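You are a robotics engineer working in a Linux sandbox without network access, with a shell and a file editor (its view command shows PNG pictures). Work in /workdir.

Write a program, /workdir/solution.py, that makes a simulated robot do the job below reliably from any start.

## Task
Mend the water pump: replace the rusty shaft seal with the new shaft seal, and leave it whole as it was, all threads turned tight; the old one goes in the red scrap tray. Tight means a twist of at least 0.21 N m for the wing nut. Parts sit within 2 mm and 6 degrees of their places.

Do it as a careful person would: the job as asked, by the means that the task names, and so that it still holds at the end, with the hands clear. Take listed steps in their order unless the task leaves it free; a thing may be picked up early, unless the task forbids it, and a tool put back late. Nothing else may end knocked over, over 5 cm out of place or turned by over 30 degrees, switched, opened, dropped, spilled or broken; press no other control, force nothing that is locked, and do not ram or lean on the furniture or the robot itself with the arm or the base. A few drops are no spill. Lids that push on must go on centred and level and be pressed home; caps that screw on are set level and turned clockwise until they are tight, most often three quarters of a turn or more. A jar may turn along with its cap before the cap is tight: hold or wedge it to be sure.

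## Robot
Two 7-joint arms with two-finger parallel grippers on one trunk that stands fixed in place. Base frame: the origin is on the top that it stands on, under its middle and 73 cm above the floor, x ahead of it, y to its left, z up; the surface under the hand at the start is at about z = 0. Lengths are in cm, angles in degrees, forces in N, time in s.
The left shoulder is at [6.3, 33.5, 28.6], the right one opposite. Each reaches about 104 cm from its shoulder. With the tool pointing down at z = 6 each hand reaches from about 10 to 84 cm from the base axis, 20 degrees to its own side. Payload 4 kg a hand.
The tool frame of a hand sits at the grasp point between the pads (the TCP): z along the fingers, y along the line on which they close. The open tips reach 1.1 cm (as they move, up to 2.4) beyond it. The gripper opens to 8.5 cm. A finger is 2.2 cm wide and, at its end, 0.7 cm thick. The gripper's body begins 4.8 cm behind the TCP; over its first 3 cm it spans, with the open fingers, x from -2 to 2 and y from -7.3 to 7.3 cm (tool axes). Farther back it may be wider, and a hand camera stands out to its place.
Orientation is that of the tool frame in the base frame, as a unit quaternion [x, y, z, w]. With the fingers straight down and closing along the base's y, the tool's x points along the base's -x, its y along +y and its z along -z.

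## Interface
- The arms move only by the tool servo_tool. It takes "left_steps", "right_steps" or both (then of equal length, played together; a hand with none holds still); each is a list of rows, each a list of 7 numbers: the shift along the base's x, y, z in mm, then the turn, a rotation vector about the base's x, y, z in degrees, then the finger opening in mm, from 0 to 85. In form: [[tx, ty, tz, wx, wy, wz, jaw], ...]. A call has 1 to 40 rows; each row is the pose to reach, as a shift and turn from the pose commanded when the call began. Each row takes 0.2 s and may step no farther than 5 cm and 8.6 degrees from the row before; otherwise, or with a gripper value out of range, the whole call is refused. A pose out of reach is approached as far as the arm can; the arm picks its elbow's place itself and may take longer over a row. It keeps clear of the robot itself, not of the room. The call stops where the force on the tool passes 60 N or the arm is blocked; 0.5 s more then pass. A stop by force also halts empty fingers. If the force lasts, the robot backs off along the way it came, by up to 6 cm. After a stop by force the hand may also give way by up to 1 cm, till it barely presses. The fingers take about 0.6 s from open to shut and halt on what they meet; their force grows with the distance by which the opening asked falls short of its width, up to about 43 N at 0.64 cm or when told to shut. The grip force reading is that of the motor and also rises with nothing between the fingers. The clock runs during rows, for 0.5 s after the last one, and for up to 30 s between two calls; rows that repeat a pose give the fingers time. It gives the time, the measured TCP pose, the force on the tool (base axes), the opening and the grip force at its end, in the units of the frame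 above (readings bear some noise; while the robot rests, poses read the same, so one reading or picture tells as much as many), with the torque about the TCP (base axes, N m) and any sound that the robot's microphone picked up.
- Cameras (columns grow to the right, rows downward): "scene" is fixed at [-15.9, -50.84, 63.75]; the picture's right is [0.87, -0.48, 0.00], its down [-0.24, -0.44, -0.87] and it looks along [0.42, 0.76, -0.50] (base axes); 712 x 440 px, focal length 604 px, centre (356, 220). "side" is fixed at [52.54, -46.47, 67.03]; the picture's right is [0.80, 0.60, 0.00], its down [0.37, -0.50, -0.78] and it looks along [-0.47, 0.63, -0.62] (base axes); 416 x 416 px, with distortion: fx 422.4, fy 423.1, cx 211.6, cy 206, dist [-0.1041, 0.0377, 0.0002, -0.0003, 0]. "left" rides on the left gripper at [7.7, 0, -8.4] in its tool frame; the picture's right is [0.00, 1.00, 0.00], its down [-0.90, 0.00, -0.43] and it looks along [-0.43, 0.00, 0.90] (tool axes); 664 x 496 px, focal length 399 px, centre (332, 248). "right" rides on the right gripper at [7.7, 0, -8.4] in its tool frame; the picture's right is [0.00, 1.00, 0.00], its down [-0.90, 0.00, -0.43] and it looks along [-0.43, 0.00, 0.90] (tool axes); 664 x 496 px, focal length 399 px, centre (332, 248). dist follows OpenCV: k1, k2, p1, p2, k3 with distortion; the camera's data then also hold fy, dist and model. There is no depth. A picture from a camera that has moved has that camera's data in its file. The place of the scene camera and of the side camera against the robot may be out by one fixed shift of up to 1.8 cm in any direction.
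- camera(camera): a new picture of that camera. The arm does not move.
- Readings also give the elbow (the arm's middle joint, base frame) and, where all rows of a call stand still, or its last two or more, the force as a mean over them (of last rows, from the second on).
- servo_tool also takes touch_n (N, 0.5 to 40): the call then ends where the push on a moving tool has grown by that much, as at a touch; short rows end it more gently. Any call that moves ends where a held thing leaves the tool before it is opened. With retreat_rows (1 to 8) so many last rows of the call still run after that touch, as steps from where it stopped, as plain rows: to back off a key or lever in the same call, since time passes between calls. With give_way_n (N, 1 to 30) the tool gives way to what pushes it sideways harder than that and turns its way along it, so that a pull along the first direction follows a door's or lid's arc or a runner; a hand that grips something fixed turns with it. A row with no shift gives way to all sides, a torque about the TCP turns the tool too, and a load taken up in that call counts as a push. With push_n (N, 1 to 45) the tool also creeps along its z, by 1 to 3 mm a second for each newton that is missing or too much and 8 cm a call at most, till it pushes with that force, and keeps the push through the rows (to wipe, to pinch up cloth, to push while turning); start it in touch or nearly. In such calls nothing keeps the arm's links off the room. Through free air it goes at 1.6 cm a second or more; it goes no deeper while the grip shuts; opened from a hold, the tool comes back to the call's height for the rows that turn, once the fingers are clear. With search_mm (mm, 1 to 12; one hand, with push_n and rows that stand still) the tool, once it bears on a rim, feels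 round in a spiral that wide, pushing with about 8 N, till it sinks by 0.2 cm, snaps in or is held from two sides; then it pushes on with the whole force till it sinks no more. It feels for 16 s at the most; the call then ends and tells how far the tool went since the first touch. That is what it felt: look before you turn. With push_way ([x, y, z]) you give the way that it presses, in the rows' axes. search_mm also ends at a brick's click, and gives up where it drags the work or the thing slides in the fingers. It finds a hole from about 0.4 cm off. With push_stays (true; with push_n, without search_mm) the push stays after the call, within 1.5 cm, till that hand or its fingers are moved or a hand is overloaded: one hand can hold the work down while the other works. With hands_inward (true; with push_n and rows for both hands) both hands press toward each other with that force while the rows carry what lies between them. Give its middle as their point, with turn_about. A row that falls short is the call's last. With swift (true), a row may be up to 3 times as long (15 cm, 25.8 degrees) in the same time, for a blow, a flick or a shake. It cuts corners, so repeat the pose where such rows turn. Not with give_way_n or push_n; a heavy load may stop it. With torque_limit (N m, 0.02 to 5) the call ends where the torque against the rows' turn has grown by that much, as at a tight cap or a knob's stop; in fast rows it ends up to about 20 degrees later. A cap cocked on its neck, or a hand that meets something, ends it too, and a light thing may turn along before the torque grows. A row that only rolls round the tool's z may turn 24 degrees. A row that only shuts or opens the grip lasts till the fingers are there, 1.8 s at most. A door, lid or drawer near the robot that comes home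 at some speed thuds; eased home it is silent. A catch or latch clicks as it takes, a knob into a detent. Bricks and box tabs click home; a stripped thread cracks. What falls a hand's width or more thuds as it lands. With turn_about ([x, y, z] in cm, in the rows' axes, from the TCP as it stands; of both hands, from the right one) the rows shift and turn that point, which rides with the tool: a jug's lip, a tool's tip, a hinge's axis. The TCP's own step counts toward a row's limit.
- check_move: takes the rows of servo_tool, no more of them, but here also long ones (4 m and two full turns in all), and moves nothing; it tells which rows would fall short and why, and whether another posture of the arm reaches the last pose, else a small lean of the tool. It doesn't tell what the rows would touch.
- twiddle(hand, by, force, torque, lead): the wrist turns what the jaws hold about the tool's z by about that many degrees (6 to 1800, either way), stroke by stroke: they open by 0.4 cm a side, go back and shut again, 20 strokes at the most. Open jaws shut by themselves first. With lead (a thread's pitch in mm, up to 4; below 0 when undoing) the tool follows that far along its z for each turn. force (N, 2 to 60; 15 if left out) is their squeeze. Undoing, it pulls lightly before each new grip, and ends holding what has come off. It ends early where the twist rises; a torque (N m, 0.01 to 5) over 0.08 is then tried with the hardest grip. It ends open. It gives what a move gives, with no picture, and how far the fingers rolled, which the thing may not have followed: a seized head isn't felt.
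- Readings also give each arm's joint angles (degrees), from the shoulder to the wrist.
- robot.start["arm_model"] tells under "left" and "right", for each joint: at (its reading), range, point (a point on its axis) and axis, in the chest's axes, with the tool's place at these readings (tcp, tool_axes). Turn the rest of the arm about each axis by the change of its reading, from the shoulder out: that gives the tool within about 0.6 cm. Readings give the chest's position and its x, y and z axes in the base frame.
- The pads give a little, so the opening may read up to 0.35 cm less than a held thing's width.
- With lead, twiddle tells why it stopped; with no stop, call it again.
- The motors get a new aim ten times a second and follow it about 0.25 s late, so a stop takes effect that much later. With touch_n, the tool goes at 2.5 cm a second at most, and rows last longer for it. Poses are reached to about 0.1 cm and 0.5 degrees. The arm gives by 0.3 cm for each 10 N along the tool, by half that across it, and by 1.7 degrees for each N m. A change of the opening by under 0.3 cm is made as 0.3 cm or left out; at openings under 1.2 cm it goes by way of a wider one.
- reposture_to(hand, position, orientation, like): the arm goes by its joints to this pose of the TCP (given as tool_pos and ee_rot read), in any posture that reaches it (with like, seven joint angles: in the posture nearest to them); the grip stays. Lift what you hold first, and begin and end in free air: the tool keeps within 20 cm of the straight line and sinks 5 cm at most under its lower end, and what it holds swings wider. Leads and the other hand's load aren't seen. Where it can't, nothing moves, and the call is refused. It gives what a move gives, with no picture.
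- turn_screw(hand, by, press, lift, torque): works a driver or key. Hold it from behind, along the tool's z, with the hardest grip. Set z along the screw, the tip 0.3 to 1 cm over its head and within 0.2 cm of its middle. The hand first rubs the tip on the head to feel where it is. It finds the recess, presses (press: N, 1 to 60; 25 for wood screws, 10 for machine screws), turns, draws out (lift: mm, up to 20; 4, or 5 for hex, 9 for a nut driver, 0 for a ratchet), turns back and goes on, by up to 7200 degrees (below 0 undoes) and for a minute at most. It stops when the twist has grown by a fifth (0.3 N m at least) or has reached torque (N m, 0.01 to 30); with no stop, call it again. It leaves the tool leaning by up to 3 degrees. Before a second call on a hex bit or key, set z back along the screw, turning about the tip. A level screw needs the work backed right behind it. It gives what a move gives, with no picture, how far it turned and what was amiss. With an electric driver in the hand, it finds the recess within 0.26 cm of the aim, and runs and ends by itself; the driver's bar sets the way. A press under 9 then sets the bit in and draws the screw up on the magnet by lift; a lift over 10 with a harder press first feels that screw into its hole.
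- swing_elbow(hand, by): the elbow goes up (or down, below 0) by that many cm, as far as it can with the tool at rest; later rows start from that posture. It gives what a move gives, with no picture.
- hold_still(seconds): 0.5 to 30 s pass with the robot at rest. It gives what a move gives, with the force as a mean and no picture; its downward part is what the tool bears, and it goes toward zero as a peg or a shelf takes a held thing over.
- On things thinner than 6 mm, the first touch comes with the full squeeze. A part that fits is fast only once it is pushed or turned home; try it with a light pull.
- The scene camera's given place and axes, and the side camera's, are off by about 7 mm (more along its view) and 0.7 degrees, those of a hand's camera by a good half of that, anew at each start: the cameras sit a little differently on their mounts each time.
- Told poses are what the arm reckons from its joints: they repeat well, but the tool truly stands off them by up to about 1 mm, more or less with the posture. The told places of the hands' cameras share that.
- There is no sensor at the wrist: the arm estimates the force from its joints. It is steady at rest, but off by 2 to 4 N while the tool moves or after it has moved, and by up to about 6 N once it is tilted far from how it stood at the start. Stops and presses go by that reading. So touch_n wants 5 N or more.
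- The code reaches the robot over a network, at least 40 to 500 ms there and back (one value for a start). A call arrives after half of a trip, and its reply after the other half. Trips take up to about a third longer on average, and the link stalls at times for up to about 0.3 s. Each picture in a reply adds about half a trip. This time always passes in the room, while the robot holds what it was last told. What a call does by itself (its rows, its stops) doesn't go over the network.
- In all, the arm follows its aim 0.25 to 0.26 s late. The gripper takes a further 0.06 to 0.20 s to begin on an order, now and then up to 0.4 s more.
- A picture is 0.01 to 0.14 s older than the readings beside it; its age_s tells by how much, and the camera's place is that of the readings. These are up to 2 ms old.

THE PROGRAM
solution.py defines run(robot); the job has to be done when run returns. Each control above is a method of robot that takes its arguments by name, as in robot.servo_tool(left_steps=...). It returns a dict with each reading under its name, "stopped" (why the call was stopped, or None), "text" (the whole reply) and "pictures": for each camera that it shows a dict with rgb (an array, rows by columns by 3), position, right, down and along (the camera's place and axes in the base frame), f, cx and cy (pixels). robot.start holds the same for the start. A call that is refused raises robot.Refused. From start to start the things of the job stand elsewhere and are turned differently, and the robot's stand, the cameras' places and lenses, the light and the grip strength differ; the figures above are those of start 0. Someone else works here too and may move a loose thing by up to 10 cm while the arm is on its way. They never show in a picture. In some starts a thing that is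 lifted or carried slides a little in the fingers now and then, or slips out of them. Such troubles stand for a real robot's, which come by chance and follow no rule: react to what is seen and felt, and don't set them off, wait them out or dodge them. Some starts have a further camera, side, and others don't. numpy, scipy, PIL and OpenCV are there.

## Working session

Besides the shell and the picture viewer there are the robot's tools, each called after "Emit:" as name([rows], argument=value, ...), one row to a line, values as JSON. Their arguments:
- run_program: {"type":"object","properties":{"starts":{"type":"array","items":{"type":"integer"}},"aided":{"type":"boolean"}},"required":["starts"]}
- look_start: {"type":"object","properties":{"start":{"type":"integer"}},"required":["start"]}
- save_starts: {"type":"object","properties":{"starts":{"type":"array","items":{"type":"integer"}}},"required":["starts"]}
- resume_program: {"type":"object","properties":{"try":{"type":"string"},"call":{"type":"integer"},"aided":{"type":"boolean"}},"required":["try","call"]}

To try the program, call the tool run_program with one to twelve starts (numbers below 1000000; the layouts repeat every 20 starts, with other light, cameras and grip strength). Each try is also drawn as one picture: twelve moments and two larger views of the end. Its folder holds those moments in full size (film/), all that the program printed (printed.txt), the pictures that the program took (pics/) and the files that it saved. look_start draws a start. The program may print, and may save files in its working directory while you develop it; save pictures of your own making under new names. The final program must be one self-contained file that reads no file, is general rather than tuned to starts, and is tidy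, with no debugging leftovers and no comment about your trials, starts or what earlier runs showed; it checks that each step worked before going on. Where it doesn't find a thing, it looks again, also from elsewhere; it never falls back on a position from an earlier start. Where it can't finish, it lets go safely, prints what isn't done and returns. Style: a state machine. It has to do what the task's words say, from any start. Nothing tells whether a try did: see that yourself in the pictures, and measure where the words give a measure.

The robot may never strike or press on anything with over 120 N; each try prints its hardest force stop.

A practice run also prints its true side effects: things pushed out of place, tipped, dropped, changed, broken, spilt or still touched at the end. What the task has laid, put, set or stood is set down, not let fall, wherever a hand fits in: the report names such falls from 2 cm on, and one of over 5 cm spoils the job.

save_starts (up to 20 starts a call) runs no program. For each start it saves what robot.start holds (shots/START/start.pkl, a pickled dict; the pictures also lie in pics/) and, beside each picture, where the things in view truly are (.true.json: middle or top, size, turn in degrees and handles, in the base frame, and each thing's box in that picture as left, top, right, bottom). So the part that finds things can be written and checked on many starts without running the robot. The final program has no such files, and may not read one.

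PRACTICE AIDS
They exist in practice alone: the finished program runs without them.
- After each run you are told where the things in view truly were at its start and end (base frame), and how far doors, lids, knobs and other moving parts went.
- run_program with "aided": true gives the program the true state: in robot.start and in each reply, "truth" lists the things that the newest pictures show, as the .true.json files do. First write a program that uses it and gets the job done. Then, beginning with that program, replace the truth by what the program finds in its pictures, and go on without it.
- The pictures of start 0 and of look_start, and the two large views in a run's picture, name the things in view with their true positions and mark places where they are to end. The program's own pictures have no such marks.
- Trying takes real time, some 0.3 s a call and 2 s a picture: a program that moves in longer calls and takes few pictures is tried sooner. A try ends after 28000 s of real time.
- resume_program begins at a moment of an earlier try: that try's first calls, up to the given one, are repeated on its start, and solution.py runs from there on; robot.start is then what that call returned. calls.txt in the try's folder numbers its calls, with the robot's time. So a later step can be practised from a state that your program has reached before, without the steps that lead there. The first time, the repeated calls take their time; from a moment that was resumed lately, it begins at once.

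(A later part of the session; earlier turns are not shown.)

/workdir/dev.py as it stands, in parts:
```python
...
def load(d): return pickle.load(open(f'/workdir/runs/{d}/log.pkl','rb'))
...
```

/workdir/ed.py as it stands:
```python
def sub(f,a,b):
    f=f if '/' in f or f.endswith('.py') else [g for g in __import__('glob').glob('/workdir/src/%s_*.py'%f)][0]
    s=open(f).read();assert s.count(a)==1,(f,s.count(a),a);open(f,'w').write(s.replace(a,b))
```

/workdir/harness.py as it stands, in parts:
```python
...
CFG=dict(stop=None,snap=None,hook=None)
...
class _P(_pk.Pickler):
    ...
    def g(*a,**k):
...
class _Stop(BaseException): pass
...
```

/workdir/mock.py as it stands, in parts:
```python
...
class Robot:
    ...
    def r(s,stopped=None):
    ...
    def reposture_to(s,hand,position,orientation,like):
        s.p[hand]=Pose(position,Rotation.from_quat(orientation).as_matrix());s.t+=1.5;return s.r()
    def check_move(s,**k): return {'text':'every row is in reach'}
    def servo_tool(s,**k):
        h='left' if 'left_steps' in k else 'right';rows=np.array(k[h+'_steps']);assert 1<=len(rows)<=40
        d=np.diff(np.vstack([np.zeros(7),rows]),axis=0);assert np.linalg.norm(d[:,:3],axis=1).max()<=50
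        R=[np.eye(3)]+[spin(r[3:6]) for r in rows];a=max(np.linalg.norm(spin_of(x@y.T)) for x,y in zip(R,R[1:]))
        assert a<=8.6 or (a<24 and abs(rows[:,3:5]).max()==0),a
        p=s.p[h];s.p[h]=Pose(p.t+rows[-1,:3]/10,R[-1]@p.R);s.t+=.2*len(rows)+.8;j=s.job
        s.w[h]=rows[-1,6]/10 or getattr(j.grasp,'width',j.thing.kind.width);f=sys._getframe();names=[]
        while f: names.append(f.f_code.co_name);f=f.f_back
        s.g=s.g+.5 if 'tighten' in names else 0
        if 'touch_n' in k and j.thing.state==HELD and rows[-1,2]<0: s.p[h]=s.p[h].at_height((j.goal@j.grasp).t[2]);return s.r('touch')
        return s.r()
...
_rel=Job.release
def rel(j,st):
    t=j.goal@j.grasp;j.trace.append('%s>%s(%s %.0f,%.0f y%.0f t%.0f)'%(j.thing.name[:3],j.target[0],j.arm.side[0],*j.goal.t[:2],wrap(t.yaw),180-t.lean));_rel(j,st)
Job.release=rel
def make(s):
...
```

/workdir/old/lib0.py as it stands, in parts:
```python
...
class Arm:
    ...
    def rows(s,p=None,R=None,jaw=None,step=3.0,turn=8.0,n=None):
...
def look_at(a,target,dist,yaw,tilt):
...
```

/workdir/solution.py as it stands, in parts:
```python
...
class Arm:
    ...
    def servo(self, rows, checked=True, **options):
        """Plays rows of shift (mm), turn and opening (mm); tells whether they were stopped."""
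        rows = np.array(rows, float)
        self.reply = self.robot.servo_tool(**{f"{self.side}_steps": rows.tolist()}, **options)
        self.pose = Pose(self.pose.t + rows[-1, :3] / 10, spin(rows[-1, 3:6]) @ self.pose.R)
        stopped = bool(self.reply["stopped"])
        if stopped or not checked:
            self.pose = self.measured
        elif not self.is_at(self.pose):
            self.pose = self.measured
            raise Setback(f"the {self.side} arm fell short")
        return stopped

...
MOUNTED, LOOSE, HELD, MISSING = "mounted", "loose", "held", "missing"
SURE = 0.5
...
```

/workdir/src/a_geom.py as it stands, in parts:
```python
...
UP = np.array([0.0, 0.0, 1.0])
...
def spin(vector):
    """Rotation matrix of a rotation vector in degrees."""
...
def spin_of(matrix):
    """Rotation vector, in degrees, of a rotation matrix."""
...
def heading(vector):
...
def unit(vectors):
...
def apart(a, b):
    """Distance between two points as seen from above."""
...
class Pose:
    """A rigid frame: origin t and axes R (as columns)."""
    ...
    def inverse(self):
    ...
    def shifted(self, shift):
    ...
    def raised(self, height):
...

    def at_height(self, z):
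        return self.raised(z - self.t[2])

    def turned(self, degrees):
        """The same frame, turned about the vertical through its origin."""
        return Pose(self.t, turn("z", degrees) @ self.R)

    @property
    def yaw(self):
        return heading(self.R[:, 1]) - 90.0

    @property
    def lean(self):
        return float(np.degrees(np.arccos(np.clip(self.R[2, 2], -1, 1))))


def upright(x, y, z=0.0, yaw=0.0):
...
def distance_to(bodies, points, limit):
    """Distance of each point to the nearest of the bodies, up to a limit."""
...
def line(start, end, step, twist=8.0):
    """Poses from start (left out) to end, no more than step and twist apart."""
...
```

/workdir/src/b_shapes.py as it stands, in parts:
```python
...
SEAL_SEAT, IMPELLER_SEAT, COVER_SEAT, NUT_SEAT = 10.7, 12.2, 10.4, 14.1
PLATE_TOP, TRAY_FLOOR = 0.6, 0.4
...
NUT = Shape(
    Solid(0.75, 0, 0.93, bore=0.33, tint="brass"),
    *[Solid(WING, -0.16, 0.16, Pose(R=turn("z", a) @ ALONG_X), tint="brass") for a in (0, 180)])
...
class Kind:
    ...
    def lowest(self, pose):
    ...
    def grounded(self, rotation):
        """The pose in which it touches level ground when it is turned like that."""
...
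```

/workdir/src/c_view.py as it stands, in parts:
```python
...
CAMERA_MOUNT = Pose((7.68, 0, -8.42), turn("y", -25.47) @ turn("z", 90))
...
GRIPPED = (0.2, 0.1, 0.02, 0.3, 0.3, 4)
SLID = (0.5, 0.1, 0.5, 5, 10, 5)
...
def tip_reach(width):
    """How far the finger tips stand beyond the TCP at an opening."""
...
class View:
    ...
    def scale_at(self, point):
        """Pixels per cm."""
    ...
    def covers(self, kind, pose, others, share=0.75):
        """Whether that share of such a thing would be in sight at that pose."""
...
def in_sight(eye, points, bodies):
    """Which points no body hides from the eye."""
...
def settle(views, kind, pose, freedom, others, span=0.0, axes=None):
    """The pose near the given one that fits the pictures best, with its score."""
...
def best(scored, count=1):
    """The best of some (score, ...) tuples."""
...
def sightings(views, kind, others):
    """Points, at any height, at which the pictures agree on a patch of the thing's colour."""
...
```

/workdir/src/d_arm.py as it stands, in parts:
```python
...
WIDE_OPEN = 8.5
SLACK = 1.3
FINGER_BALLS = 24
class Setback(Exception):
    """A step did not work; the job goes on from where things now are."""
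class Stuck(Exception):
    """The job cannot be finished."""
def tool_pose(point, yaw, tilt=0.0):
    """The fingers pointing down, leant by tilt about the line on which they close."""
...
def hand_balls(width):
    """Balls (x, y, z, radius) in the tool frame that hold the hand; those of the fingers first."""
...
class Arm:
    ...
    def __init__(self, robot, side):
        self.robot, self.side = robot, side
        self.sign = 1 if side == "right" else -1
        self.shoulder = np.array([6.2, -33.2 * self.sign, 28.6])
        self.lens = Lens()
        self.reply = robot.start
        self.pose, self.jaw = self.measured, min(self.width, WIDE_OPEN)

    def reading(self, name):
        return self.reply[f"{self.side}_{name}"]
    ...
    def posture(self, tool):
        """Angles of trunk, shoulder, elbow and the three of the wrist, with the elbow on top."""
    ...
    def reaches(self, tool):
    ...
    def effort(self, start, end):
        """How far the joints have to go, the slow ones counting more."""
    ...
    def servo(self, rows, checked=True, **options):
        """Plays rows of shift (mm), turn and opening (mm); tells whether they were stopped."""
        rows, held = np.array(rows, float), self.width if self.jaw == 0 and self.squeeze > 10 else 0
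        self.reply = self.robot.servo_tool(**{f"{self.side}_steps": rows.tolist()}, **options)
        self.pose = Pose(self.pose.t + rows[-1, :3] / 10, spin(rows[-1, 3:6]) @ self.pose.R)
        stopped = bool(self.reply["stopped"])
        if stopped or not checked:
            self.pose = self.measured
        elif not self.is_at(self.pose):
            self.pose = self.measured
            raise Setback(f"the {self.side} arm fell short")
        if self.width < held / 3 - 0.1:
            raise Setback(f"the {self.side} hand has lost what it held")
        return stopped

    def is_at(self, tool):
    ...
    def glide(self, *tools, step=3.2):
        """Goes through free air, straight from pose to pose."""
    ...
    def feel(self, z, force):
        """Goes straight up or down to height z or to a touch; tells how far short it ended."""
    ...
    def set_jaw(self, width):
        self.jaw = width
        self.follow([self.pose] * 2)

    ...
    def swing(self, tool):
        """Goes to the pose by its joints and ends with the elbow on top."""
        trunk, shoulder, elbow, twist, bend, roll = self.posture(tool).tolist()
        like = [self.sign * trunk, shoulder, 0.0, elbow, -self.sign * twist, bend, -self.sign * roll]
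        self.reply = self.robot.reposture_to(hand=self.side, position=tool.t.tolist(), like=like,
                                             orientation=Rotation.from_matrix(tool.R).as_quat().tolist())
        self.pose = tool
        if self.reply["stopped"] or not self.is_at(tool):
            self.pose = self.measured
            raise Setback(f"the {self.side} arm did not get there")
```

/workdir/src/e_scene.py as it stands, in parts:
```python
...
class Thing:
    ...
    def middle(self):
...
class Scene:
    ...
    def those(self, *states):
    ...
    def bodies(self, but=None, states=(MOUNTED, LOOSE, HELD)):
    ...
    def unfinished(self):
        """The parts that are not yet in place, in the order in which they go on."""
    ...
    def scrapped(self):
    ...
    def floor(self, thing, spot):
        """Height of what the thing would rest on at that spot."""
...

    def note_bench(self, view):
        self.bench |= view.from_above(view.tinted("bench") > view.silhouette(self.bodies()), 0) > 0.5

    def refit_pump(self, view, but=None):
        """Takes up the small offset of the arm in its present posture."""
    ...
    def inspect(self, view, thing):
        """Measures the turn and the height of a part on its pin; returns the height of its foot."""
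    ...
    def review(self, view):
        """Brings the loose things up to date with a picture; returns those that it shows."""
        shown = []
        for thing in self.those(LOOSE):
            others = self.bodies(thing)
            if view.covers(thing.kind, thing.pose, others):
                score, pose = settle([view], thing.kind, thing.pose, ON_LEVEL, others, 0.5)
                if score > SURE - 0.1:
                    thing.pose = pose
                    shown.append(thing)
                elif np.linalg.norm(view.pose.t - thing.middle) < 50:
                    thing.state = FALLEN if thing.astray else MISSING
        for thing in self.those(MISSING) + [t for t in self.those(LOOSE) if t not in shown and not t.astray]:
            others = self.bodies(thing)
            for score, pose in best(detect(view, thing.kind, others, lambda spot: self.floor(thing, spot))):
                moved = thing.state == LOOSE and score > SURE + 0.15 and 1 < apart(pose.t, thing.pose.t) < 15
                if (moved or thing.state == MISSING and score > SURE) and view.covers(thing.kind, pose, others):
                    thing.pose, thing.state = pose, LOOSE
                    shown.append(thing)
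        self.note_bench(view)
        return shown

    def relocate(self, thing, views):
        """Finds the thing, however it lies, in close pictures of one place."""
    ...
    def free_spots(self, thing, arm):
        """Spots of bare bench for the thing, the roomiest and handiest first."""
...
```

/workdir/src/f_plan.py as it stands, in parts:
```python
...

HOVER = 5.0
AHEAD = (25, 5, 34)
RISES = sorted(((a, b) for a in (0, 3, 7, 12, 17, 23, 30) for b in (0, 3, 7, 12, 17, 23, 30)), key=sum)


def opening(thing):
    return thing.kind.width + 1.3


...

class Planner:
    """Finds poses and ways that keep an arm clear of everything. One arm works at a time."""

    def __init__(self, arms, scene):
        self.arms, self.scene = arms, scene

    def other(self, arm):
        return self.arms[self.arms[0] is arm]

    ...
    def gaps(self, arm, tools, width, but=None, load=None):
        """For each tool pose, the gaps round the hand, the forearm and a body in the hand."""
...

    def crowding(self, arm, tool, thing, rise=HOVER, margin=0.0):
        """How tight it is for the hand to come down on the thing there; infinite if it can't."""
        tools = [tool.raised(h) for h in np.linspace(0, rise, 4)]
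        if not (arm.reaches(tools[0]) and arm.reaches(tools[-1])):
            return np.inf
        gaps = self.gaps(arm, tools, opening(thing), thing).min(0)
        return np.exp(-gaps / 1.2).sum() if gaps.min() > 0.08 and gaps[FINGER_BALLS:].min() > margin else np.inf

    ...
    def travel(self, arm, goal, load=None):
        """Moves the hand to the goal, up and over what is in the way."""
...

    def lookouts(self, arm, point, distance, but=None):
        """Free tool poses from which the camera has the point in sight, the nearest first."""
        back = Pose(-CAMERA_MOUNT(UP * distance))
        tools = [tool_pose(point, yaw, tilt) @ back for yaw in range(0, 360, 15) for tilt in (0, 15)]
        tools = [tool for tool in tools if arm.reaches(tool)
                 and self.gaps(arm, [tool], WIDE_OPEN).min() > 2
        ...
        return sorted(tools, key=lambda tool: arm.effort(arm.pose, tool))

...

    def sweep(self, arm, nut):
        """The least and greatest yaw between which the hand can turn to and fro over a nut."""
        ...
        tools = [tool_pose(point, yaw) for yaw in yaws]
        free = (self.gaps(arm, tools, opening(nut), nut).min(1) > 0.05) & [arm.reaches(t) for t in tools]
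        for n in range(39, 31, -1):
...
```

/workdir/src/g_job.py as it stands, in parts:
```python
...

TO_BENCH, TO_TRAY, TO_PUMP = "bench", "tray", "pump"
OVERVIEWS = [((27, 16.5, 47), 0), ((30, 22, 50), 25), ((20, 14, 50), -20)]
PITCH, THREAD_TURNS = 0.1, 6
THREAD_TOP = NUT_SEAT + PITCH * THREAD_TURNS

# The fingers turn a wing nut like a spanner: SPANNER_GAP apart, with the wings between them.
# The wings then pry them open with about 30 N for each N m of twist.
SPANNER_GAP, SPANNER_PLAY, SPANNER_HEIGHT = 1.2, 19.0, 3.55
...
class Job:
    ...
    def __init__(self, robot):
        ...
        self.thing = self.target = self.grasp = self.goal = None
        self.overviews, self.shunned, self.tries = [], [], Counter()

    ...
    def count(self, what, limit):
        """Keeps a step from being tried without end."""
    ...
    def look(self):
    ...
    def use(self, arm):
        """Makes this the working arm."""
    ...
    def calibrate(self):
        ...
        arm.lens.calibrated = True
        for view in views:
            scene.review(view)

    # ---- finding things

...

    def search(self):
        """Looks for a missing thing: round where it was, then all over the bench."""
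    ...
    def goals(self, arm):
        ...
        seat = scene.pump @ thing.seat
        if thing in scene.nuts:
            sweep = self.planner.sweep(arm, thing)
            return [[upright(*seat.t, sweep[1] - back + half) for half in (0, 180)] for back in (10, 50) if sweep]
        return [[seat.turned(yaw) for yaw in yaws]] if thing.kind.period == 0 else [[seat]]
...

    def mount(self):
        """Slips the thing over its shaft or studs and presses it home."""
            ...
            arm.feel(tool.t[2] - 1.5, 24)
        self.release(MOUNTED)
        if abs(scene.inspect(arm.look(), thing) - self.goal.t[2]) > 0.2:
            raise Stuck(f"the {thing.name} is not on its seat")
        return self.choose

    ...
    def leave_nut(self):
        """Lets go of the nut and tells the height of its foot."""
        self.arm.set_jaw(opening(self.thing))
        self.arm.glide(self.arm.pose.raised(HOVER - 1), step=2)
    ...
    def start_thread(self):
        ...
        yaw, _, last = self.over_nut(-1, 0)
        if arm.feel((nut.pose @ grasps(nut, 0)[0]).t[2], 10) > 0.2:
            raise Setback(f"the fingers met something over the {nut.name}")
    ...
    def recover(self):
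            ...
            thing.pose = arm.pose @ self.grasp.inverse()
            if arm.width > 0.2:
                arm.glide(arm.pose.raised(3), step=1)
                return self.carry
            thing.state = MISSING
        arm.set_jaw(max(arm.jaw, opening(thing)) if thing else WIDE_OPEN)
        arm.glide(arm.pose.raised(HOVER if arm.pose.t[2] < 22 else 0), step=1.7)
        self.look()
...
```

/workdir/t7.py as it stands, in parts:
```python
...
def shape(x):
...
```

```bash
cd /workdir && python3 - <<'E'
from ed import sub
s=open('src/f_plan.py').read();a,b=s.index('def opening('),s.index('class Planner')
s=s[:a]+'''class Grasp(Pose):
    """The tool's pose in the frame of a thing that is that wide between the pads."""

    def __init__(self, pose, width, awkwardness=0.0):
        super().__init__(pose.t, pose.R)
        self.width, self.opening, self.awkwardness = width, width + SLACK, awkwardness


def grasps(kind, pose):
    """All ways to take a thing as it lies, with the pads closing along a level line."""
    flat = abs(pose.lean - 90) > 75
    across = pose.R[:, 1] if flat or kind.shape is NUT else np.cross(UP, pose.R[:, 2])
    yaws = heading(across) - 90 + np.arange(0, 360, kind.step if flat else 90)
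    usual_width = kind.handles[0][1][1]
    for (point, size, drop), yaw, tilt in product(kind.handles, yaws, range(-50, 76, 5)):
        tool = pose.inverse() @ tool_pose(pose(point), yaw, tilt)
        width, lean = size[abs(tool.R[:, 1]).argmax()], np.radians(abs(tilt))
        offsets = [(0, 0), (0, 0.25), (0, 0.5)] + [(0.5, 0), (-0.5, 0)] * (abs(tilt) < 10)
        for aside, less in offsets if width else []:
            low = drop * (1 - less)
            from_side = min(1.1, low / 2 / (np.sin(lean) + 1e-6))
            from_tip = (low - from_side * np.sin(lean)) / np.cos(lean)
            shift = (np.sign(tilt) * (1.1 - from_side) + aside, 0, from_tip - tip_reach(width))
            awkwardness = max(abs(tilt), 180 - tool.lean) + 30 * abs(aside) + 70 * less + 25 * (width != usual_width)
            yield Grasp(tool @ Pose(shift), width, awkwardness)


def lack(pose, grasp):
    """How far the hand has to rise for its fingers to clear level ground; infinite if more of it is too low."""
    balls = hand_balls(grasp.opening)
    heights = (pose @ grasp)(balls[:, :3])[:, 2] - balls[:, 3]
    return max(0.12 - heights.min(), 0.0) if heights[FINGER_BALLS:].min() > 0.3 else np.inf


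def stances(kind, grasp):
    """Poses over level ground in which the held thing can be let go to end on its foot."""
    axis = unit(np.cross(UP, grasp.R[:, 2]))
    leans = np.unique(np.minimum(np.linspace(0, kind.sway, 4), int(180 - grasp.lean)))
    poses = [kind.grounded(spin(lean * axis)) for lean in leans]
    return [pose.raised(lack(pose, grasp)) for pose in poses if lack(pose, grasp) < 0.6]


'''+s[b:]
open('src/f_plan.py','w').write(s)
sub('f','''    def crowding(self, arm, tool, thing, rise=HOVER, margin=0.0):
        """How tight it is for the hand to come down on the thing there; infinite if it can't."""
        tools = [tool.raised(h) for h in np.linspace(0, rise, 4)]''','''    def crowding(self, arm, pose, grasp, but=None, rise=HOVER, margin=0.0):
        """How tight it is for the hand to come down on a thing at that pose; infinite if it can't."""
        tools = [(pose @ grasp).raised(h) for h in np.linspace(0, rise, 4)]''')
sub('f','gaps = self.gaps(arm, tools, opening(thing), thing).min(0)','gaps = self.gaps(arm, tools, grasp.opening, but).min(0)')
s=open('src/f_plan.py').read();a,b=s.index('    def lookouts('),s.index('    def sweep(')
s=s[:a]+'''    def in_view(self, tool, points, but):
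        """Whether most of the points are in sight of the camera of a hand at that pose."""
        return in_sight(tool(CAMERA_MOUNT.t), points, self.scene.bodies(but)).mean() > 0.75

    def lookouts(self, arm, points, but):
        """Free tool poses from which the camera has the points in sight, the handiest first."""
        for distance in (28, 38):
            back = Pose(-CAMERA_MOUNT(UP * distance))
            tools = [tool_pose(points.mean(0), yaw, tilt) @ back for yaw in range(0, 360, 15) for tilt in (-15, 0, 15)]
            for tool in sorted(filter(arm.reaches, tools), key=lambda tool: arm.effort(arm.pose, tool)):
                if self.gaps(arm, [tool], WIDE_OPEN).min() > 2.4 and self.in_view(tool, points, but):
                    yield tool

    def landing(self, arm, thing, grasp, goals):
        """The first of the goals at which the thing can be let go from that grasp, or None."""
        poses = [pose for group in goals
                 for pose in sorted(group, key=lambda p: arm.effort(thing.pose @ grasp, p @ grasp))]
        return next((pose for margin in (2.2, 0.0) for pose in poses
                     if np.isfinite(self.crowding(arm, pose, grasp, thing, HOVER + 3, margin))), None)

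    def transfer(self, arm, thing, options, goals):
        """The best of the grasps that takes the thing to one of the goals that it has for that grasp."""
        rated = []
        for grasp in options:
            cost, tool = self.crowding(arm, thing.pose, grasp), (thing.pose @ grasp).raised(HOVER)
            if np.isfinite(cost):
                blind = thing.state == LOOSE and not self.in_view(tool, thing.cloud, thing)
                rated.append((-cost - grasp.awkwardness / 5 - 10 * blind - arm.effort(arm.pose, tool) / 400, grasp))
        return next((g for _, g in best(rated, len(rated)) if self.landing(arm, thing, g, goals(g))), None)

    def layovers(self, arm, thing, places):
        """Groups of poses to lay a thing as it lies now: first those from which it can be stood up."""
        lying = thing.kind.grounded(thing.pose.R)
        onward = sorted((g for g in grasps(thing.kind, lying) if lack(lying, g) == 0 and stances(thing.kind, g)),
                        key=lambda grasp: grasp.awkwardness)[:8]
        groups = [[place @ lying for place in group] for group in places]
        return [[pose for pose in group if any(np.isfinite(self.crowding(arm, pose, g, thing)) for g in onward)]
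                for group in groups] + groups

'''+s[b:]
s=s.replace('opening(nut)','NUT_OPENING').replace('HOVER = 5.0\n','HOVER = 5.0\nNUT_OPENING = 4.5\n')
open('src/f_plan.py','w').write(s)
sub('e','''    @property
    def astray(self):''','''    @property
    def cloud(self):
        return self.pose(self.kind.cloud)

    @property
    def astray(self):''')

# ---------------- job
sub('g','TO_BENCH, TO_TRAY, TO_PUMP = "bench", "tray", "pump"','TO_PUMP, TO_TRAY, TO_BENCH, TO_OPEN = "pump", "tray", "bench", "open"')
sub('g','''        for view in views:
            scene.review(view)
''','''        for view in views:
            scene.review(view)
        self.overviews = []
''')
s=open('src/g_job.py').read()
a,b=s.index('    def search(self):'),s.index('    def mount(self):')
s=s[:a]+'''    def look_at(self, points, views):
        """Adds a picture of the points to the views, from a place that none of them was taken from."""
        for arm in (self.main_arm, self.planner.other(self.main_arm)):
            for tool in self.planner.lookouts(arm, points, self.thing):
                if all(apart(tool(CAMERA_MOUNT.t), view.pose.t) > 12 for view in views):
                    self.use(arm)
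                    if arm.jaw < WIDE_OPEN and self.planner.gaps(arm, [arm.pose], WIDE_OPEN).min() > 0.5:
                        arm.set_jaw(WIDE_OPEN)
                    self.planner.travel(arm, tool)
                    views.append(self.look()[0])
                    return

    def examine(self, point, views):
        """Looks at a sighting from three sides, and fits the thing to these pictures."""
        thing, others = self.thing, self.scene.bodies(self.thing)
        guess = Pose(point - thing.kind.middle)
        close = [view for view in views if view.scale_at(point) > 10 and view.covers(thing.kind, guess, others)]
        for _ in range(3 - len(close)):
            self.look_at(guess(thing.kind.cloud), close)
        if len(close) > 1 and thing.state != LOOSE:
            self.scene.relocate(thing, close[-4:])

    def search(self):
        """Looks for a lost thing: round where it was, then all over the bench."""
        thing, scene = self.thing, self.scene
        self.count(f"find the {thing.name}", 16)
        places = [(*thing.middle[:2], scene.top_at(thing.middle) + 1)] * 3 if thing.pose else []
        places += [scene.pump(point) for point in ((-4, -12, 1), (-12, 0, 1), (-4, 12, 1), (11, 0, 1), (0, 0, 17))]
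        places += [(x, y, 1) for x, y in ((30, 25), (5, 20), (40, 0), (30, -25), (5, -20), (25, -42), (25, 42))]
        views, examined = [], []
        for place in places:
            self.look_at(np.array([place]), views)
            for point in sightings(views[-6:], thing.kind, scene.bodies(thing)) if len(views) > 2 else []:
                if thing.state != LOOSE and all(apart(point, other) > 3 for other in examined):
                    examined.append(point)
                    self.examine(point, views)
            if thing.state == LOOSE:
                return self.choose
        self.count(f"find the {thing.name} anywhere", 1)
        return self.search

    # ---- deciding

    def choose(self):
        """Takes the next step from the state that the pump is in."""
        scene = self.scene
        strays = scene.those(FALLEN) + [t for t in scene.things if t.astray and t is not scene.old_seal]
        if strays:
            self.thing, self.target = strays[0], TO_BENCH
        elif scene.old_seal.state == MOUNTED:
            stack = (*scene.nuts, scene.cover, scene.impeller, scene.old_seal)
            self.thing = next(thing for thing in stack if thing.state == MOUNTED)
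            self.target = TO_TRAY if self.thing is scene.old_seal else TO_BENCH
        elif not scene.scrapped():
            self.thing, self.target = scene.old_seal, TO_TRAY
        elif scene.unfinished():
            self.thing, self.target = scene.unfinished()[0], TO_PUMP
        else:
            return self.withdraw
        if self.target == TO_TRAY and scene.tray.state == MISSING:
            self.thing = scene.tray
        if self.thing.state in (MISSING, FALLEN):
            return self.search
        if self.thing.state == MOUNTED and self.target == TO_PUMP:
            return self.tighten if self.thing.threaded else self.start_thread
        return self.undo if self.thing.threaded else self.plan

    def goals(self, grasp):
        """Groups of poses in which the thing may be let go from that grasp, the better groups first."""
        scene, thing, yaws = self.scene, self.thing, range(0, 360, 20)
        if self.target == TO_PUMP:
            seat = scene.pump @ thing.seat
            if thing not in scene.nuts:
                return [[seat] if thing.kind.period else [seat.turned(yaw) for yaw in yaws]]
            sweep = self.planner.sweep(self.main_arm, thing)
            return [[upright(*seat.t[:2], THREAD_TOP, sweep[1] - back + half) for half in (0, 180)]
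                    for back in (10, 50) if sweep]
        poses = stances(thing.kind, grasp)
        if self.target == TO_TRAY:
            spots = [scene.tray.pose((x, 0, TRAY_FLOOR)) for x in (0, 2.5, -2.5)]
        else:
            spots = scene.free_spots(thing, self.main_arm) if poses or self.target == TO_OPEN else []
        places = [[upright(*spot, yaw=yaw) for yaw in yaws] for spot in spots]
        if self.target == TO_OPEN:
            return self.planner.layovers(self.main_arm, thing, places)
        return [[place @ pose for place in group] for pose in poses for group in places]

    def is_shunned(self, arm, tool):
        return any(arm is other and apart(tool.t, t.t) < 2 and np.linalg.norm(spin_of(tool.R @ t.R.T)) < 20
                   for other, t in self.shunned)

    def plan(self):
        """Picks an arm and a grasp. What can't go all the way goes by the bench, or first into the open."""
        thing, main, other = self.thing, self.main_arm, self.planner.other(self.main_arm)
        self.count(f"bring the {thing.name} to the {self.target}", 16)
        routes = [(TO_PUMP, main, 17)] if self.target == TO_PUMP else []
        routes += [(TO_TRAY, main, 200)] if self.target == TO_TRAY else []
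        routes += [(target, arm, 200) for arm in (main, other)
                   for target in (TO_BENCH, TO_OPEN)[:1 + thing.astray]]
        every = list(grasps(thing.kind, thing.pose))
        for self.target, arm, limit in routes:
            for low, high in zip(AWKWARDNESS, AWKWARDNESS[1:]):
                options = [g for g in every if low <= g.awkwardness < min(high, limit)
                           and not self.is_shunned(arm, thing.pose @ g)]
                self.grasp = self.planner.transfer(arm, thing, options, self.goals)
                if self.grasp:
                    self.use(arm)
                    return self.approach
        if not self.shunned:
            raise Stuck(f"no hand can get at the {thing.name}")
        self.shunned = []
        return self.choose

    # ---- moving a thing

    def approach(self):
        """Goes to the thing and makes sure that it is still there."""
        arm, thing, planner = self.arm, self.thing, self.planner
        tool = thing.pose @ self.grasp
        self.shunned.append((arm, tool))
        arm.set_jaw(self.grasp.opening)
        lookout = tool.raised(HOVER)
        if thing.state == LOOSE and not planner.in_view(lookout, thing.cloud, thing):
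            lookout = next(planner.lookouts(arm, thing.cloud, thing), lookout)
        planner.travel(arm, lookout)
        view, _ = self.look()
        if thing.state == MOUNTED:
            self.scene.inspect(view, thing)
        self.shunned.pop()
        now = thing.pose @ self.grasp
        moved = apart(now.t, tool.t) > 1 or np.linalg.norm(spin_of(now.R @ tool.R.T)) > 20
        if thing.state in (MISSING, FALLEN) or moved or np.isinf(planner.crowding(arm, thing.pose, self.grasp)):
            return self.choose
        return self.take

    def take(self):
        """Closes on the thing and lifts it clear."""
        arm, thing = self.arm, self.thing
        tool, state = thing.pose @ self.grasp, thing.state
        self.shunned.append((arm, tool))
        if np.linalg.norm(arm.pose.t - tool.raised(HOVER).t) > 2:
            self.planner.travel(arm, tool.raised(HOVER))
        arm.glide(tool.raised(HOVER - 1.5))
        if arm.feel(tool.t[2], 10) < 0.2:
            arm.set_jaw(0)
        if abs(arm.width - self.grasp.width) > (0.7 if thing.astray else 0.35):
            thing.state = MOUNTED if state == MOUNTED else FALLEN
            raise Setback(f"the fingers did not get the {thing.name}")
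        self.shunned.pop()
        self.sure_hold, thing.state = not thing.astray, HELD
        foot = thing.kind.lowest(thing.pose)
        if foot > 5 and arm.feel(tool.t[2] + max(thing.pin_top - foot, 0) + 0.5, 15) > 0.3:
            arm.glide(tool)
            thing.state, thing.threaded = state, state == MOUNTED and thing in self.scene.nuts
            raise Setback(f"the {thing.name} does not come off")
        arm.glide(arm.pose.raised(2.2), step=1)
        return self.carry

    def check_hold(self, view):
        """Measures how the thing sits in the fingers; tells whether that worked."""
        thing, tool = self.thing, view.tool
        others, expected = self.scene.bodies(thing), tool @ self.grasp.inverse()
        guesses = [expected.turned(yaw) for yaw in ((0, -7, 7) if thing.kind.period else (0,))]
        (score, thing.pose), (slid, pose) = (
            best(settle([view], thing.kind, guess, freedom, others, span, tool.R) for guess in guesses)[0]
            for freedom, span in ((GRIPPED, 0.3), (SLID, 1.2)))
        if slid > score + 0.06:
            score, thing.pose = slid, pose
        if score > SURE - 0.15:
            self.grasp = Grasp(thing.pose.inverse() @ tool, self.grasp.width)
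        return score > SURE - 0.15

    def carry(self):
        """Brings the thing over its goal, and there looks at both."""
        arm, thing, scene = self.arm, self.thing, self.scene
        self.count(f"carry the {thing.name}", 30)
        thing.pose = arm.pose @ self.grasp.inverse()
        self.goal = self.planner.landing(arm, thing, self.grasp, self.goals(self.grasp))
        if not self.goal:
            self.target = TO_OPEN if self.target == TO_BENCH else TO_BENCH
            return self.carry
        rise = thing.pin_top - self.goal.t[2] + 2.2 if self.target == TO_PUMP else HOVER
        tray, tool = scene.tray.pose, self.goal @ self.grasp
        self.planner.travel(arm, tool.raised(rise), (thing.kind.shape, self.grasp.inverse()))
        view = arm.look()
        self.sure_hold &= self.check_hold(view)
        if self.target == TO_PUMP:
            scene.refit_pump(view)
            self.goal = Pose((scene.pump @ thing.seat).t, self.goal.R).at_height(self.goal.t[2])
            self.target = TO_PUMP if self.sure_hold else TO_BENCH
            return self.mount if self.sure_hold else self.carry
        scene.review(view)
        if self.target == TO_TRAY and (scene.tray.state == MISSING or apart(tray.t, scene.tray.pose.t) > 0.7):
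            self.target = TO_TRAY if scene.tray.state == LOOSE else TO_BENCH
            return self.carry
        self.goal = tool @ self.grasp.inverse()
        room = distance_to(scene.bodies(thing), self.goal(thing.kind.shape.corners), 1).min()
        free = (room > 0.5 or self.target == TO_TRAY) and self.planner.landing(arm, thing, self.grasp, [[self.goal]])
        return self.set_down if free else self.carry

    def release(self, pose, state):
        self.thing.pose, self.thing.state = pose, state
        self.arm.set_jaw(self.grasp.opening)
        self.arm.glide(self.arm.pose.raised(HOVER), step=1.7)

    def set_down(self):
        """Lowers the thing till it touches, and lets go."""
        arm, thing, goal = self.arm, self.thing, self.goal
        early = all(arm.feel((goal @ self.grasp).t[2] - 0.8, force) > 1.5 for force in (6, 9))
        stands = self.sure_hold and goal.lean < 15 and not early
        self.release(upright(*goal.t[:2], self.scene.floor(thing, goal.t), goal.yaw), LOOSE if stands else FALLEN)
        self.look()
        return self.choose

'''+s[b:]
s=s.replace('opening(nut)','NUT_OPENING').replace('opening(self.thing)','NUT_OPENING')
open('src/g_job.py','w').write(s)
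sub('g','''        if thing in scene.nuts:
            self.goal = self.goal.at_height(THREAD_TOP)
''','')
sub('g','''        self.release(MOUNTED)
        if abs(scene.inspect(arm.look(), thing) - self.goal.t[2]) > 0.2:
            raise Stuck(f"the {thing.name} is not on its seat")
''','''        self.release(self.goal, MOUNTED)
        if abs(scene.inspect(arm.look(), thing) - self.goal.t[2]) > 0.2:
            thing.state = LOOSE
            raise Setback(f"the {thing.name} is not on its seat")
''')
sub('g','arm.feel((nut.pose @ grasps(nut, 0)[0]).t[2], 10)','arm.feel(nut.pose.t[2] + PINCH_HEIGHT, 10)')
sub('g','THREAD_TOP = NUT_SEAT + PITCH * THREAD_TURNS\n','THREAD_TOP = NUT_SEAT + PITCH * THREAD_TURNS\nPINCH_HEIGHT = 2.62\n')
sub('g','PITCH, THREAD_TURNS = 0.1, 6\n','AWKWARDNESS = (0, 4, 17, 32, 55, 80, 110, 300)\nPITCH, THREAD_TURNS = 0.1, 6\n')
sub('g','        self.overviews, self.shunned, self.tries','        self.sure_hold = False\n        self.overviews, self.shunned, self.tries')
sub('g','''            thing.state = MISSING
        arm.set_jaw(max(arm.jaw, opening(thing)) if thing else WIDE_OPEN)
''','''            thing.state = FALLEN
        if arm.jaw <= SPANNER_GAP:
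            arm.set_jaw(NUT_OPENING if arm.jaw else arm.width + SLACK)
''')
s=open('src/g_job.py').read();open('src/g_job.py','w').write(s.replace(', 200)',', 300)'))
sub('e','''    def note_bench(self''','''    def top_at(self, point):
        """Height of the topmost thing at that place."""
        plumb = np.linspace((*point[:2], 0), (*point[:2], 30), 61)
        return plumb[distance_to(self.bodies(), plumb, 1) < 0.5, 2].max(initial=0.0)

    def note_bench(self''')
# mock
sub('mock.py',"s.w[h]=rows[-1,6]/10 or getattr(j.grasp,'width',j.thing.kind.width)","s.w[h]=rows[-1,6]/10 or j.grasp.width")
sub('mock.py',"def rel(j,st):","def rel(j,p,st):");sub('mock.py',"_rel(j,st)","_rel(j,j.goal if j.target==TO_OPEN else p,LOOSE if st==FALLEN else st)")
E
python3 build.py final && (python3 mock.py 0 1 2 3 4 5 6 7 8 9 > /tmp/m1 2>&1 & python3 mock.py 10 11 12 13 14 15 16 17 18 19 > /tmp/m2 2>&1; wait; cat /tmp/m1 /tmp/m2 | sed 's/array//g; s/fir>b.*rus>t/rus>t/; s/imp>p.* t\([0-9]* cpu\)/ t\1/' | cut -c1-200)
```

```text
1671 lines
0 [24. -7.] [28.1  5.7] [([ 14., 209.]), ([ 20., 215.])] Traceback (most recent call last):
  File "/workdir/mock.py", line 55, in <module>
    j.run();print('   ',' '.join(j.trace),'t%.0f cpu%.0f'%(j.robot.t,time.time()-t))
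    ~~~~~^^
  File "<string>", line 1207, in run
  File "<string>", line 1615, in tighten
  File "<string>", line 794, in twist
AttributeError: 'Robot' object has no attribute 'hold_still'
10 [29. -7.] [33.6  7.5] [([ 19., 214.]), ([ 26., 221.])] Traceback (most recent call last):
  File "/workdir/mock.py", line 55, in <module>
    j.run();print('   ',' '.join(j.trace),'t%.0f cpu%.0f'%(j.robot.t,time.time()-t))
    ~~~~~^^
  File "<string>", line 1207, in run
  File "<string>", line 1615, in tighten
  File "<string>", line 794, in twist
AttributeError: 'Robot' object has no attribute 'hold_still'
```

```bash
cd /workdir && python3 - <<'E'
from ed import sub
sub('d','''        rows, held = np.array(rows, float), self.width if self.jaw == 0 and self.squeeze > 10 else 0
''','''        rows = np.array(rows, float)
''')
sub('d','''        if self.width < held / 3 - 0.1:
            raise Setback(f"the {self.side} hand has lost what it held")
        return stopped
''','''        self.check_load()
        return stopped

    def check_load(self):
        if self.width < self.load_width / 3 - 0.1:
            self.load_width = 0.0
            raise Setback(f"the {self.side} hand has lost what it held")
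''')
sub('d','''            raise Setback(f"the {self.side} arm did not get there")
''','''            raise Setback(f"the {self.side} arm did not get there")
        self.check_load()
''')
sub('d','''        self.jaw = width
        self.follow''','''        self.jaw, self.load_width = width, 0.0
        self.follow''')
sub('d','''min(self.width, WIDE_OPEN)
''','''min(self.width, WIDE_OPEN)
        self.load_width = 0.0
''')
sub('g','self.sure_hold, thing.state = not thing.astray, HELD\n','self.sure_hold = not thing.astray\n        thing.state, arm.load_width = HELD, arm.width\n')
sub('g','''            if arm.width > 0.2:
                arm.glide''','''            if arm.width > 0.2:
                arm.load_width = arm.width
                arm.glide''')
sub('g','''        self.goal = tool @ self.grasp.inverse()
        room = distance_to(scene.bodies(thing), self.goal(thing.kind.shape.corners), 1).min()
        free = (room > 0.5 or self.target == TO_TRAY) and self.planner.landing(arm, thing, self.grasp, [[self.goal]])
        return self.set_down if free else self.carry
''','''        planned, held = self.goal, tool @ self.grasp.inverse()
        self.goal = held.raised(max(thing.kind.lowest(planned) - thing.kind.lowest(held), 0))
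        room = distance_to(scene.bodies(thing), self.goal.raised(0.6)(thing.kind.shape.corners), 1).min()
        free = room > 0.5 and self.planner.landing(arm, thing, self.grasp, [[self.goal]])
        return self.set_down if free and held.lean < planned.lean + 12 else self.carry
''')
sub('mock.py',"    def check_move(","    def hold_still(s,seconds): return {**s.r(),'left_torque':[0,0,.5*(s.w['left']<2)]}\n    def check_move(")
E
cat > mk.sh <<'E'
python3 mock.py 0 1 2 3 4 5 6 7 8 9 > /tmp/m1 2>&1 & python3 mock.py 10 11 12 13 14 15 16 17 18 19 > /tmp/m2 2>&1; wait; cat /tmp/m1 /tmp/m2 | tr '\n' '~' | sed 's/The [a-z]* wing nut took a twist of 0.50 N m.~//g; s/The pump is mended.~/OK/g' | tr '~' '\n' | sed 's/array//g; s/fir>b.*rus>t/rus>t/; s/imp>p.* t\([0-9]* cpu\)/ t\1/' | cut -c1-200
E
python3 build.py final && bash mk.sh
```

```text
1680 lines
0 [24. -7.] [28.1  5.7] [([ 14., 209.]), ([ 20., 215.])] OK    rus>t(l 24,16 y110 t5) new>p(l 24,-7 y-103 t0)  t856 cpu4
1 [24. -7.] [31.9  9.5] [([ 14., 209.]), ([ 20., 215.])] OK    rus>t(l 14,12 y90 t5) new>p(l 24,-7 y92 t0)  t839 cpu4
2 [ 29. -12.] [12.9 -2.7] [([ 17., 212.]), ([ 22., 217.])] OK    rus>t(l 33,19 y-43 t0) new>p(l 29,-12 y-113 t0)  t852 cpu3
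3 [29. -2.] [ 23.5 -17.7] [([ 22., 217.]), ([ 30., 225.])] OK    rus>t(l 24,18 y10 t5) new>p(l 29,-2 y58 t0)  t857 cpu4
4 [24. -7.] [30.5  4. ] [([ 14., 209.]), ([ 20., 215.])] OK    rus>t(l 15,10 y90 t5) new>p(l 24,-7 y-112 t0)  t844 cpu4
5 [ 24. -12.] [29.1 -1.1] [([ 12., 207.]), ([ 17., 212.])] OK    rus>t(l 18,14 y-10 t10) new>p(l 24,-12 y-125 t0)  t851 cpu5
6 [ 19. -17.] [ 14.9 -25.6] [([  5., 200.]), ([  9., 204.])] Giving up: no hand can get at the new seal.
Not done: the new seal is not on the pump; the impeller is not on the pump; the cover is not on the pump; the first wing nut is not on the pump; the second wing nut is not on the pump.
    rus>t(l 17,3 y75 t0) t427 cpu9
7 [ 19. -17.] [  4.  -16.1] [([  5., 200.]), ([  9., 204.])] OK    rus>t(l 13,11 y90 t5) new>p(l 19,-17 y52 t0)  t870 cpu5
8 [24. -7.] [27.   6.3] [([ 14., 209.]), ([ 20., 215.])] OK    rus>t(l 11,14 y110 t10) new>p(l 24,-7 y-120 t0)  t857 cpu5
9 [ 29. -12.] [16.  10.6] [([ 17., 212.]), ([ 22., 217.])] OK    rus>t(l 34,9 y95 t0) new>p(l 29,-12 y75 t5)  t849 cpu3
10 [29. -7.] [33.6  7.5] [([ 19., 214.]), ([ 26., 221.])] OK    rus>t(l 14,10 y90 t5) new>p(l 29,-7 y92 t0)  t842 cpu4
11 [ 29. -12.] [ 27.2 -27. ] [([ 17., 212.]), ([ 22., 217.])] OK    rus>t(l 17,12 y-90 t5) new>p(l 29,-12 y112 t0)  t855 cpu4
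12 [ 24. -17.] [ 33.1 -28.4] [([ 10., 205.]), ([ 14., 209.])] OK    rus>t(l 24,4 y118 t0) new>p(l 24,-17 y120 t0)  t854 cpu2
13 [ 24. -12.] [ 25.2 -25.6] [([ 12., 207.]), ([ 17., 212.])] OK    rus>t(l 21,7 y98 t0) new>p(l 24,-12 y90 t0)  t852 cpu3
14 [24. -7.] [31.7  8. ] [([ 14., 209.]), ([ 20., 215.])] OK    rus>t(l 35,22 y-58 t0) new>p(l 24,-7 y-122 t0)  t843 cpu2
15 [ 29. -17.] [ 29.5 -29.5] [([ 15., 210.]), ([ 20., 215.])] OK    rus>t(l 23,9 y118 t0) new>p(l 29,-17 y75 t0)  t870 cpu3
16 [ 29. -12.] [37.9 -6.4] [([ 17., 212.]), ([ 22., 217.])] OK    rus>t(l 30,10 y95 t0) new>p(l 29,-12 y-125 t0)  t861 cpu3
17 [ 29. -12.] [ 14.3 -14.8] [([ 17., 212.]), ([ 22., 217.])] OK    rus>t(l 30,12 y110 t0) new>p(l 29,-12 y60 t0)  t866 cpu3
18 [ 29. -17.] [18.2 -6.4] [([ 15., 210.]), ([ 20., 215.])] OK    rus>t(l 30,12 y-70 t0) new>p(l 29,-17 y-90 t0)  t845 cpu3
19 [ 19. -12.] [  6.  -16.3] [([  7., 202.]), ([ 10., 205.])] OK    rus>t(l 30,12 y122 t0) new>p(l 19,-12 y55 t0)  t861 cpu3
```

```bash
cd /workdir && head -4 /tmp/m1 | tail -1; cat > t5.py <<'E'
from mock import *
j=make(0);sc=j.scene;th=sc.old_seal;arm=j.arms[0]
for t in (*sc.nuts,sc.cover,sc.impeller): t.state=MISSING
for g in grasps(th.kind,th.pose):
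    if g.awkwardness<4:
        G=j.planner.gaps(arm,[th.pose@g],g.opening)[0];print(round((th.pose@g).yaw),G.min().round(2),G.argmin(),end=' | ')
j=make(6);sc=j.scene;th=sc.new_seal
for t in (*sc.nuts,sc.cover,sc.impeller,sc.old_seal): t.state=MISSING
for arm in j.arms:
    o=[]
    for g in grasps(th.kind,th.pose):
        tool=th.pose@g
        if arm.reaches(tool) and arm.reaches(tool.raised(5)):
            G=j.planner.gaps(arm,[tool.raised(h) for h in np.linspace(0,5,4)],g.opening).min(0);o.append((round(G.min(),2),G.argmin(),round(tool.yaw),round(180-tool.lean),round(g.awkwardness)))
    print('\n',arm.side,'|'.join(' '.join(map(str,x)) for x in sorted(o)[::-1][:12]))
E
python3 t5.py
```

```text
    fir>b(l 24,-22 y120 t0) sec>b(l 33,-22 y100 t0) cov>b(l 34,39 y170 t0) imp>b(l 7,-13 y70 t0) rus>t(l 24,16 y110 t5) new>p(l 24,-7 y-103 t0) imp>p(l 24,-7 y158 t0) cov>p(l 24,-7 y158 t0) fir>p(l 24,-13 y-161 t0) sec>p(l 24,-1 y25 t0) t856 cpu4
0 0.17 20 | 8 0.03 22 | 15 0.08 21 | 22 0.25 0 | 30 0.25 0 | 38 0.25 0 | 45 0.25 0 | 52 0.25 0 | 60 0.25 0 | 68 0.25 0 | 75 0.25 0 | 82 0.25 0 | 90 0.25 0 | -262 0.25 0 | -255 0.25 0 | -248 0.25 0 | -240 0.25 0 | -232 0.25 0 | -225 0.25 0 | -218 0.25 0 | -210 0.25 0 | -202 0.25 0 | -195 0.08 20 | -188 0.03 23 | -180 0.17 23 | -172 0.03 21 | -165 0.08 21 | -158 0.25 0 | -150 0.25 0 | -142 0.25 0 | -135 0.25 0 | -128 0.25 0 | -120 0.25 0 | -112 0.25 0 | -105 0.25 0 | -98 0.25 0 | -90 0.25 0 | -83 0.25 0 | -75 0.25 0 | -67 0.25 0 | -60 0.25 0 | -53 0.25 0 | -45 0.25 0 | -38 0.25 0 | -30 0.25 0 | -22 0.25 0 | -15 0.08 23 | -8 0.03 20 | 
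 left -0.08 9 -150 0 35|-0.16 40 -142 0 35|-0.2 25 -158 0 35|-0.21 9 -150 0 18|-0.21 9 -158 0 18|-0.28 40 -142 0 18|-0.32 40 -98 0 35|-0.32 40 -135 0 35|-0.35 9 -150 0 0|-0.35 9 -158 0 15|-0.35 9 -158 0 0|-0.35 9 -165 0 15

 right -0.05 5 -232 50 85|-0.07 5 -232 50 68|-0.13 9 -232 50 50|-0.35 23 -225 50 85|-0.36 23 -225 50 68|-0.38 23 -225 50 50|-0.59 23 -225 45 80|-0.59 23 -225 45 62|-0.59 23 -225 45 45|-0.91 23 -218 50 85|-0.93 23 -218 50 68|-0.94 23 -218 50 50
```

```bash
cd /workdir && python3 - <<'E'
from ed import sub
s=open('src/f_plan.py').read();a,b=s.index('        offsets = [(0, 0)'),s.index('def lack(')
s=s[:a]+'''        if width is None:
            continue
        from_side = min(1.1, drop / 2 / (np.sin(lean) + 1e-6))
        from_tip = (drop - from_side * np.sin(lean)) / np.cos(lean)
        tool = tool @ Pose((np.sign(tilt) * (1.1 - from_side), 0, from_tip - tip_reach(width)))
        awkwardness = max(abs(tilt), 180 - tool.lean) + 25 * (width != usual_width)
        for aside, higher in product((0, 0.5, -0.5) if abs(tilt) < 10 else (0,), (0, 0.17, 0.33, 0.5)):
            shift = aside * tool.R[:, 0] + higher * pose.R[2]
            yield Grasp(tool.shifted(shift), width, awkwardness + 20 * abs(aside) + 30 * higher)


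'''+s[b:]
open('src/f_plan.py','w').write(s)
E
python3 t5.py | tail -3; python3 mock.py 6
```

```text
 left 0.07 41 -150 0 15|-0.01 32 -142 0 25|-0.02 41 -142 0 15|-0.02 9 -150 0 10|-0.09 40 -98 0 25|-0.09 40 -135 0 25|-0.09 40 -135 0 15|-0.11 40 -142 0 10|-0.14 40 -150 5 30|-0.14 32 -142 0 20|-0.16 28 -98 0 15|-0.18 9 -150 0 5

 right 0.17 5 -232 50 65|-0.0 5 -232 50 60|-0.09 5 -232 50 55|-0.13 9 -232 50 50|-0.38 23 -225 50 65|-0.38 23 -225 50 60|-0.38 23 -225 50 55|-0.38 23 -225 50 50|-0.59 23 -225 45 60|-0.59 23 -225 45 55|-0.59 23 -225 45 50|-0.59 23 -225 45 45
6 [ 19. -17.] [ 14.9 -25.6] [array([  5., 200.]), array([  9., 204.])] plan: there is no free way
plan: there is no free way
plan: there is no free way
plan: there is no free way
plan: there is no free way
plan: there is no free way
plan: there is no free way
plan: there is no free way
plan: there is no free way
plan: there is no free way
plan: there is no free way
plan: there is no free way
plan: there is no free way
plan: there is no free way
plan: there is no free way
Giving up: could not bring the new seal to the pump.
Not done: the new seal is not on the pump; the impeller is not on the pump; the cover is not on the pump; the first wing nut is not on the pump; the second wing nut is not on the pump.
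    fir>b(l 33,14 y140 t0) sec>b(l 26,-32 y100 t0) cov>b(l 34,29 y150 t0) imp>b(l 6,-13 y-30 t0) rus>t(l 17,3 y75 t0) new>b(r 30,6 y-132 t39) t494 cpu18
```

```bash
cd /workdir && cat > t5.py <<'E'
from mock import *
j=make(6);sc=j.scene;th=sc.new_seal
for t in (*sc.nuts,sc.cover,sc.impeller,sc.old_seal): t.state=MISSING
for arm in j.arms:
    o={}
    for g in grasps(th.kind,th.pose):
        tool=th.pose@g;q=arm.posture(tool)
        if q[2]<10 or 180-tool.lean<12: continue
        G=j.planner.gaps(arm,[tool.raised(h) for h in np.linspace(0,5,3)],g.opening).min(0);G[:16]+=1.5*(G[:16]>.08)
        k=(round(heading(-tool.R[:,2])/15)*15,bool(tool.R[2,0]>0));v=(round(G.min(),1),G.argmin(),round(180-tool.lean),q.round(),arm.posture(tool.raised(5))[2].round())
        if k not in o or v[0]>o[k][0]: o[k]=v
    for k in sorted(o):
        if o[k][0]>-.3: print(arm.side,k,*o[k])
print(sc.leaflet.t,sc.leaflet.yaw)
st=pickle.load(open('shots/6/start.pkl','rb'));print(st['arm_model']['right'])
E
python3 t5.py | cut -c1-900
```

```text
right (-60, False) 0.4 30 50 [-33.  55. 142.  37.  35. -14.] 143.0
right (-60, True) 0.6 29 55 [-35.  59. 138.  33.  40. 169.] 140.0
right (-45, True) 0.1 20 65 [-24.  65. 126.  23.  55. 175.] 129.0
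[ 33.255 -22.674   0.   ] 18.0
{'at': [8.13, 9.13, 40.25, 84.87, -5.88, 88.15, -148.04], 'range': [[-175.0, 175.0], [-126.0, 126.0], [-175.0, 175.0], [2.0, 145.0], [-175.0, 175.0], [-117.0, 117.0], [-175.0, 175.0]], 'point': [[6.0, -33.0, -12.83], [6.08, -33.53, 0.0], [9.47, -33.69, 20.78], [13.11, -32.68, 41.48], [31.12, -43.17, 40.74], [40.11, -48.76, 40.4], [40.12, -48.74, 23.65]], 'axis': [[0.0, 0.0, 1.0], [-0.1414, 0.99, 0.0], [-0.1571, -0.0224, -0.9873], [0.5237, 0.8457, -0.1025], [-0.848, 0.529, 0.0324], [0.5293, 0.8485, -0.0001], [0.0001, 0.0, 1.0]], 'slides': [False, False, False, False, False, False, False], 'tcp': [40.12, -48.74, 9.45], 'tool_axes': [[-1.0, -0.0001, 0.0001], [-0.0001, 1.0, 0.0], [-0.0001, 0.0, -1.0]]}
```

```bash
cd /workdir && cat > /tmp/x.py <<'E'
def _h(job):
    L,R=job.arms
    L.set_jaw(3.9)
    L.swing(tool_pose((38,12,44),90))
    R.swing(tool_pose((38,12,52),90,-50)@Pose(-CAMERA_MOUNT(UP*30))) if False else None
    cam=lambda t:t(CAMERA_MOUNT.t)
    tools=[tool_pose((36,8,45),y,t)@Pose(-CAMERA_MOUNT(UP*30)) for y in range(0,360,10) for t in (-60,)]
    tools=[t for t in tools if cam(t)[1]<-19 and abs(cam(t)[0]-38)<4]
    t=tools[0];print(t.t,t.yaw)
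    R.reply=job.robot.reposture_to(hand='right',position=t.t.tolist(),orientation=Rotation.from_matrix(t.R).as_quat().tolist())
    for yaw in (0,90,180,270):
        L.swing(tool_pose((36,8,36),yaw));R.look()
    raise _Stop()
CFG['hook']=_h
E
python3 build.py dev /tmp/x.py
```

```text
1781 lines
```

Emit:
run_program(starts=[3], aided=true)

```text
start 3: the program ran to its end; ended at 40 s after 11 calls; force stops 0; side effects: none; picture: runs/019_start3/film.png
truly, at the start (base frame, cm): new shaft seal middle [23.5, -17.7, 0.8], turned 120.0 degrees; brass impeller middle [29.0, -2.0, 13.2], turned -90.0 degrees; pump cover middle [27.8, -2.0, 13.4], turned -90.0 degrees; wing nut middle [29.0, 3.6, 15.0], turned -90.0 degrees; wing nut middle [29.0, -7.6, 15.0], turned -90.0 degrees; red scrap tray top [23.9, 20.6, 0.4], turned -81.0 degrees; leaflet middle [56.3, -1.5, 13.3], turned -78.0 degrees
truly, at the end (base frame, cm): new shaft seal middle [23.5, -17.7, 0.8], turned 120.0 degrees; brass impeller middle [29.0, -2.0, 13.2], turned -90.0 degrees; pump cover middle [27.8, -2.0, 13.4], turned -90.0 degrees; wing nut middle [29.0, 3.6, 15.0], turned -90.0 degrees; wing nut middle [29.0, -7.6, 15.0], turned -90.0 degrees; red scrap tray top [23.9, 20.6, 0.4], turned -81.0 degrees; leaflet middle [56.3, -1.5, 13.3], turned -78.0 degrees; red scrap tray middle [23.9, 20.6, 1.5], turned -81.0 degrees
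[ 36.   -10.77  49.81] 90.0
  return _methods._mean(a, axis=axis, dtype=dtype,
  ret = um.true_divide(
dev stop
```

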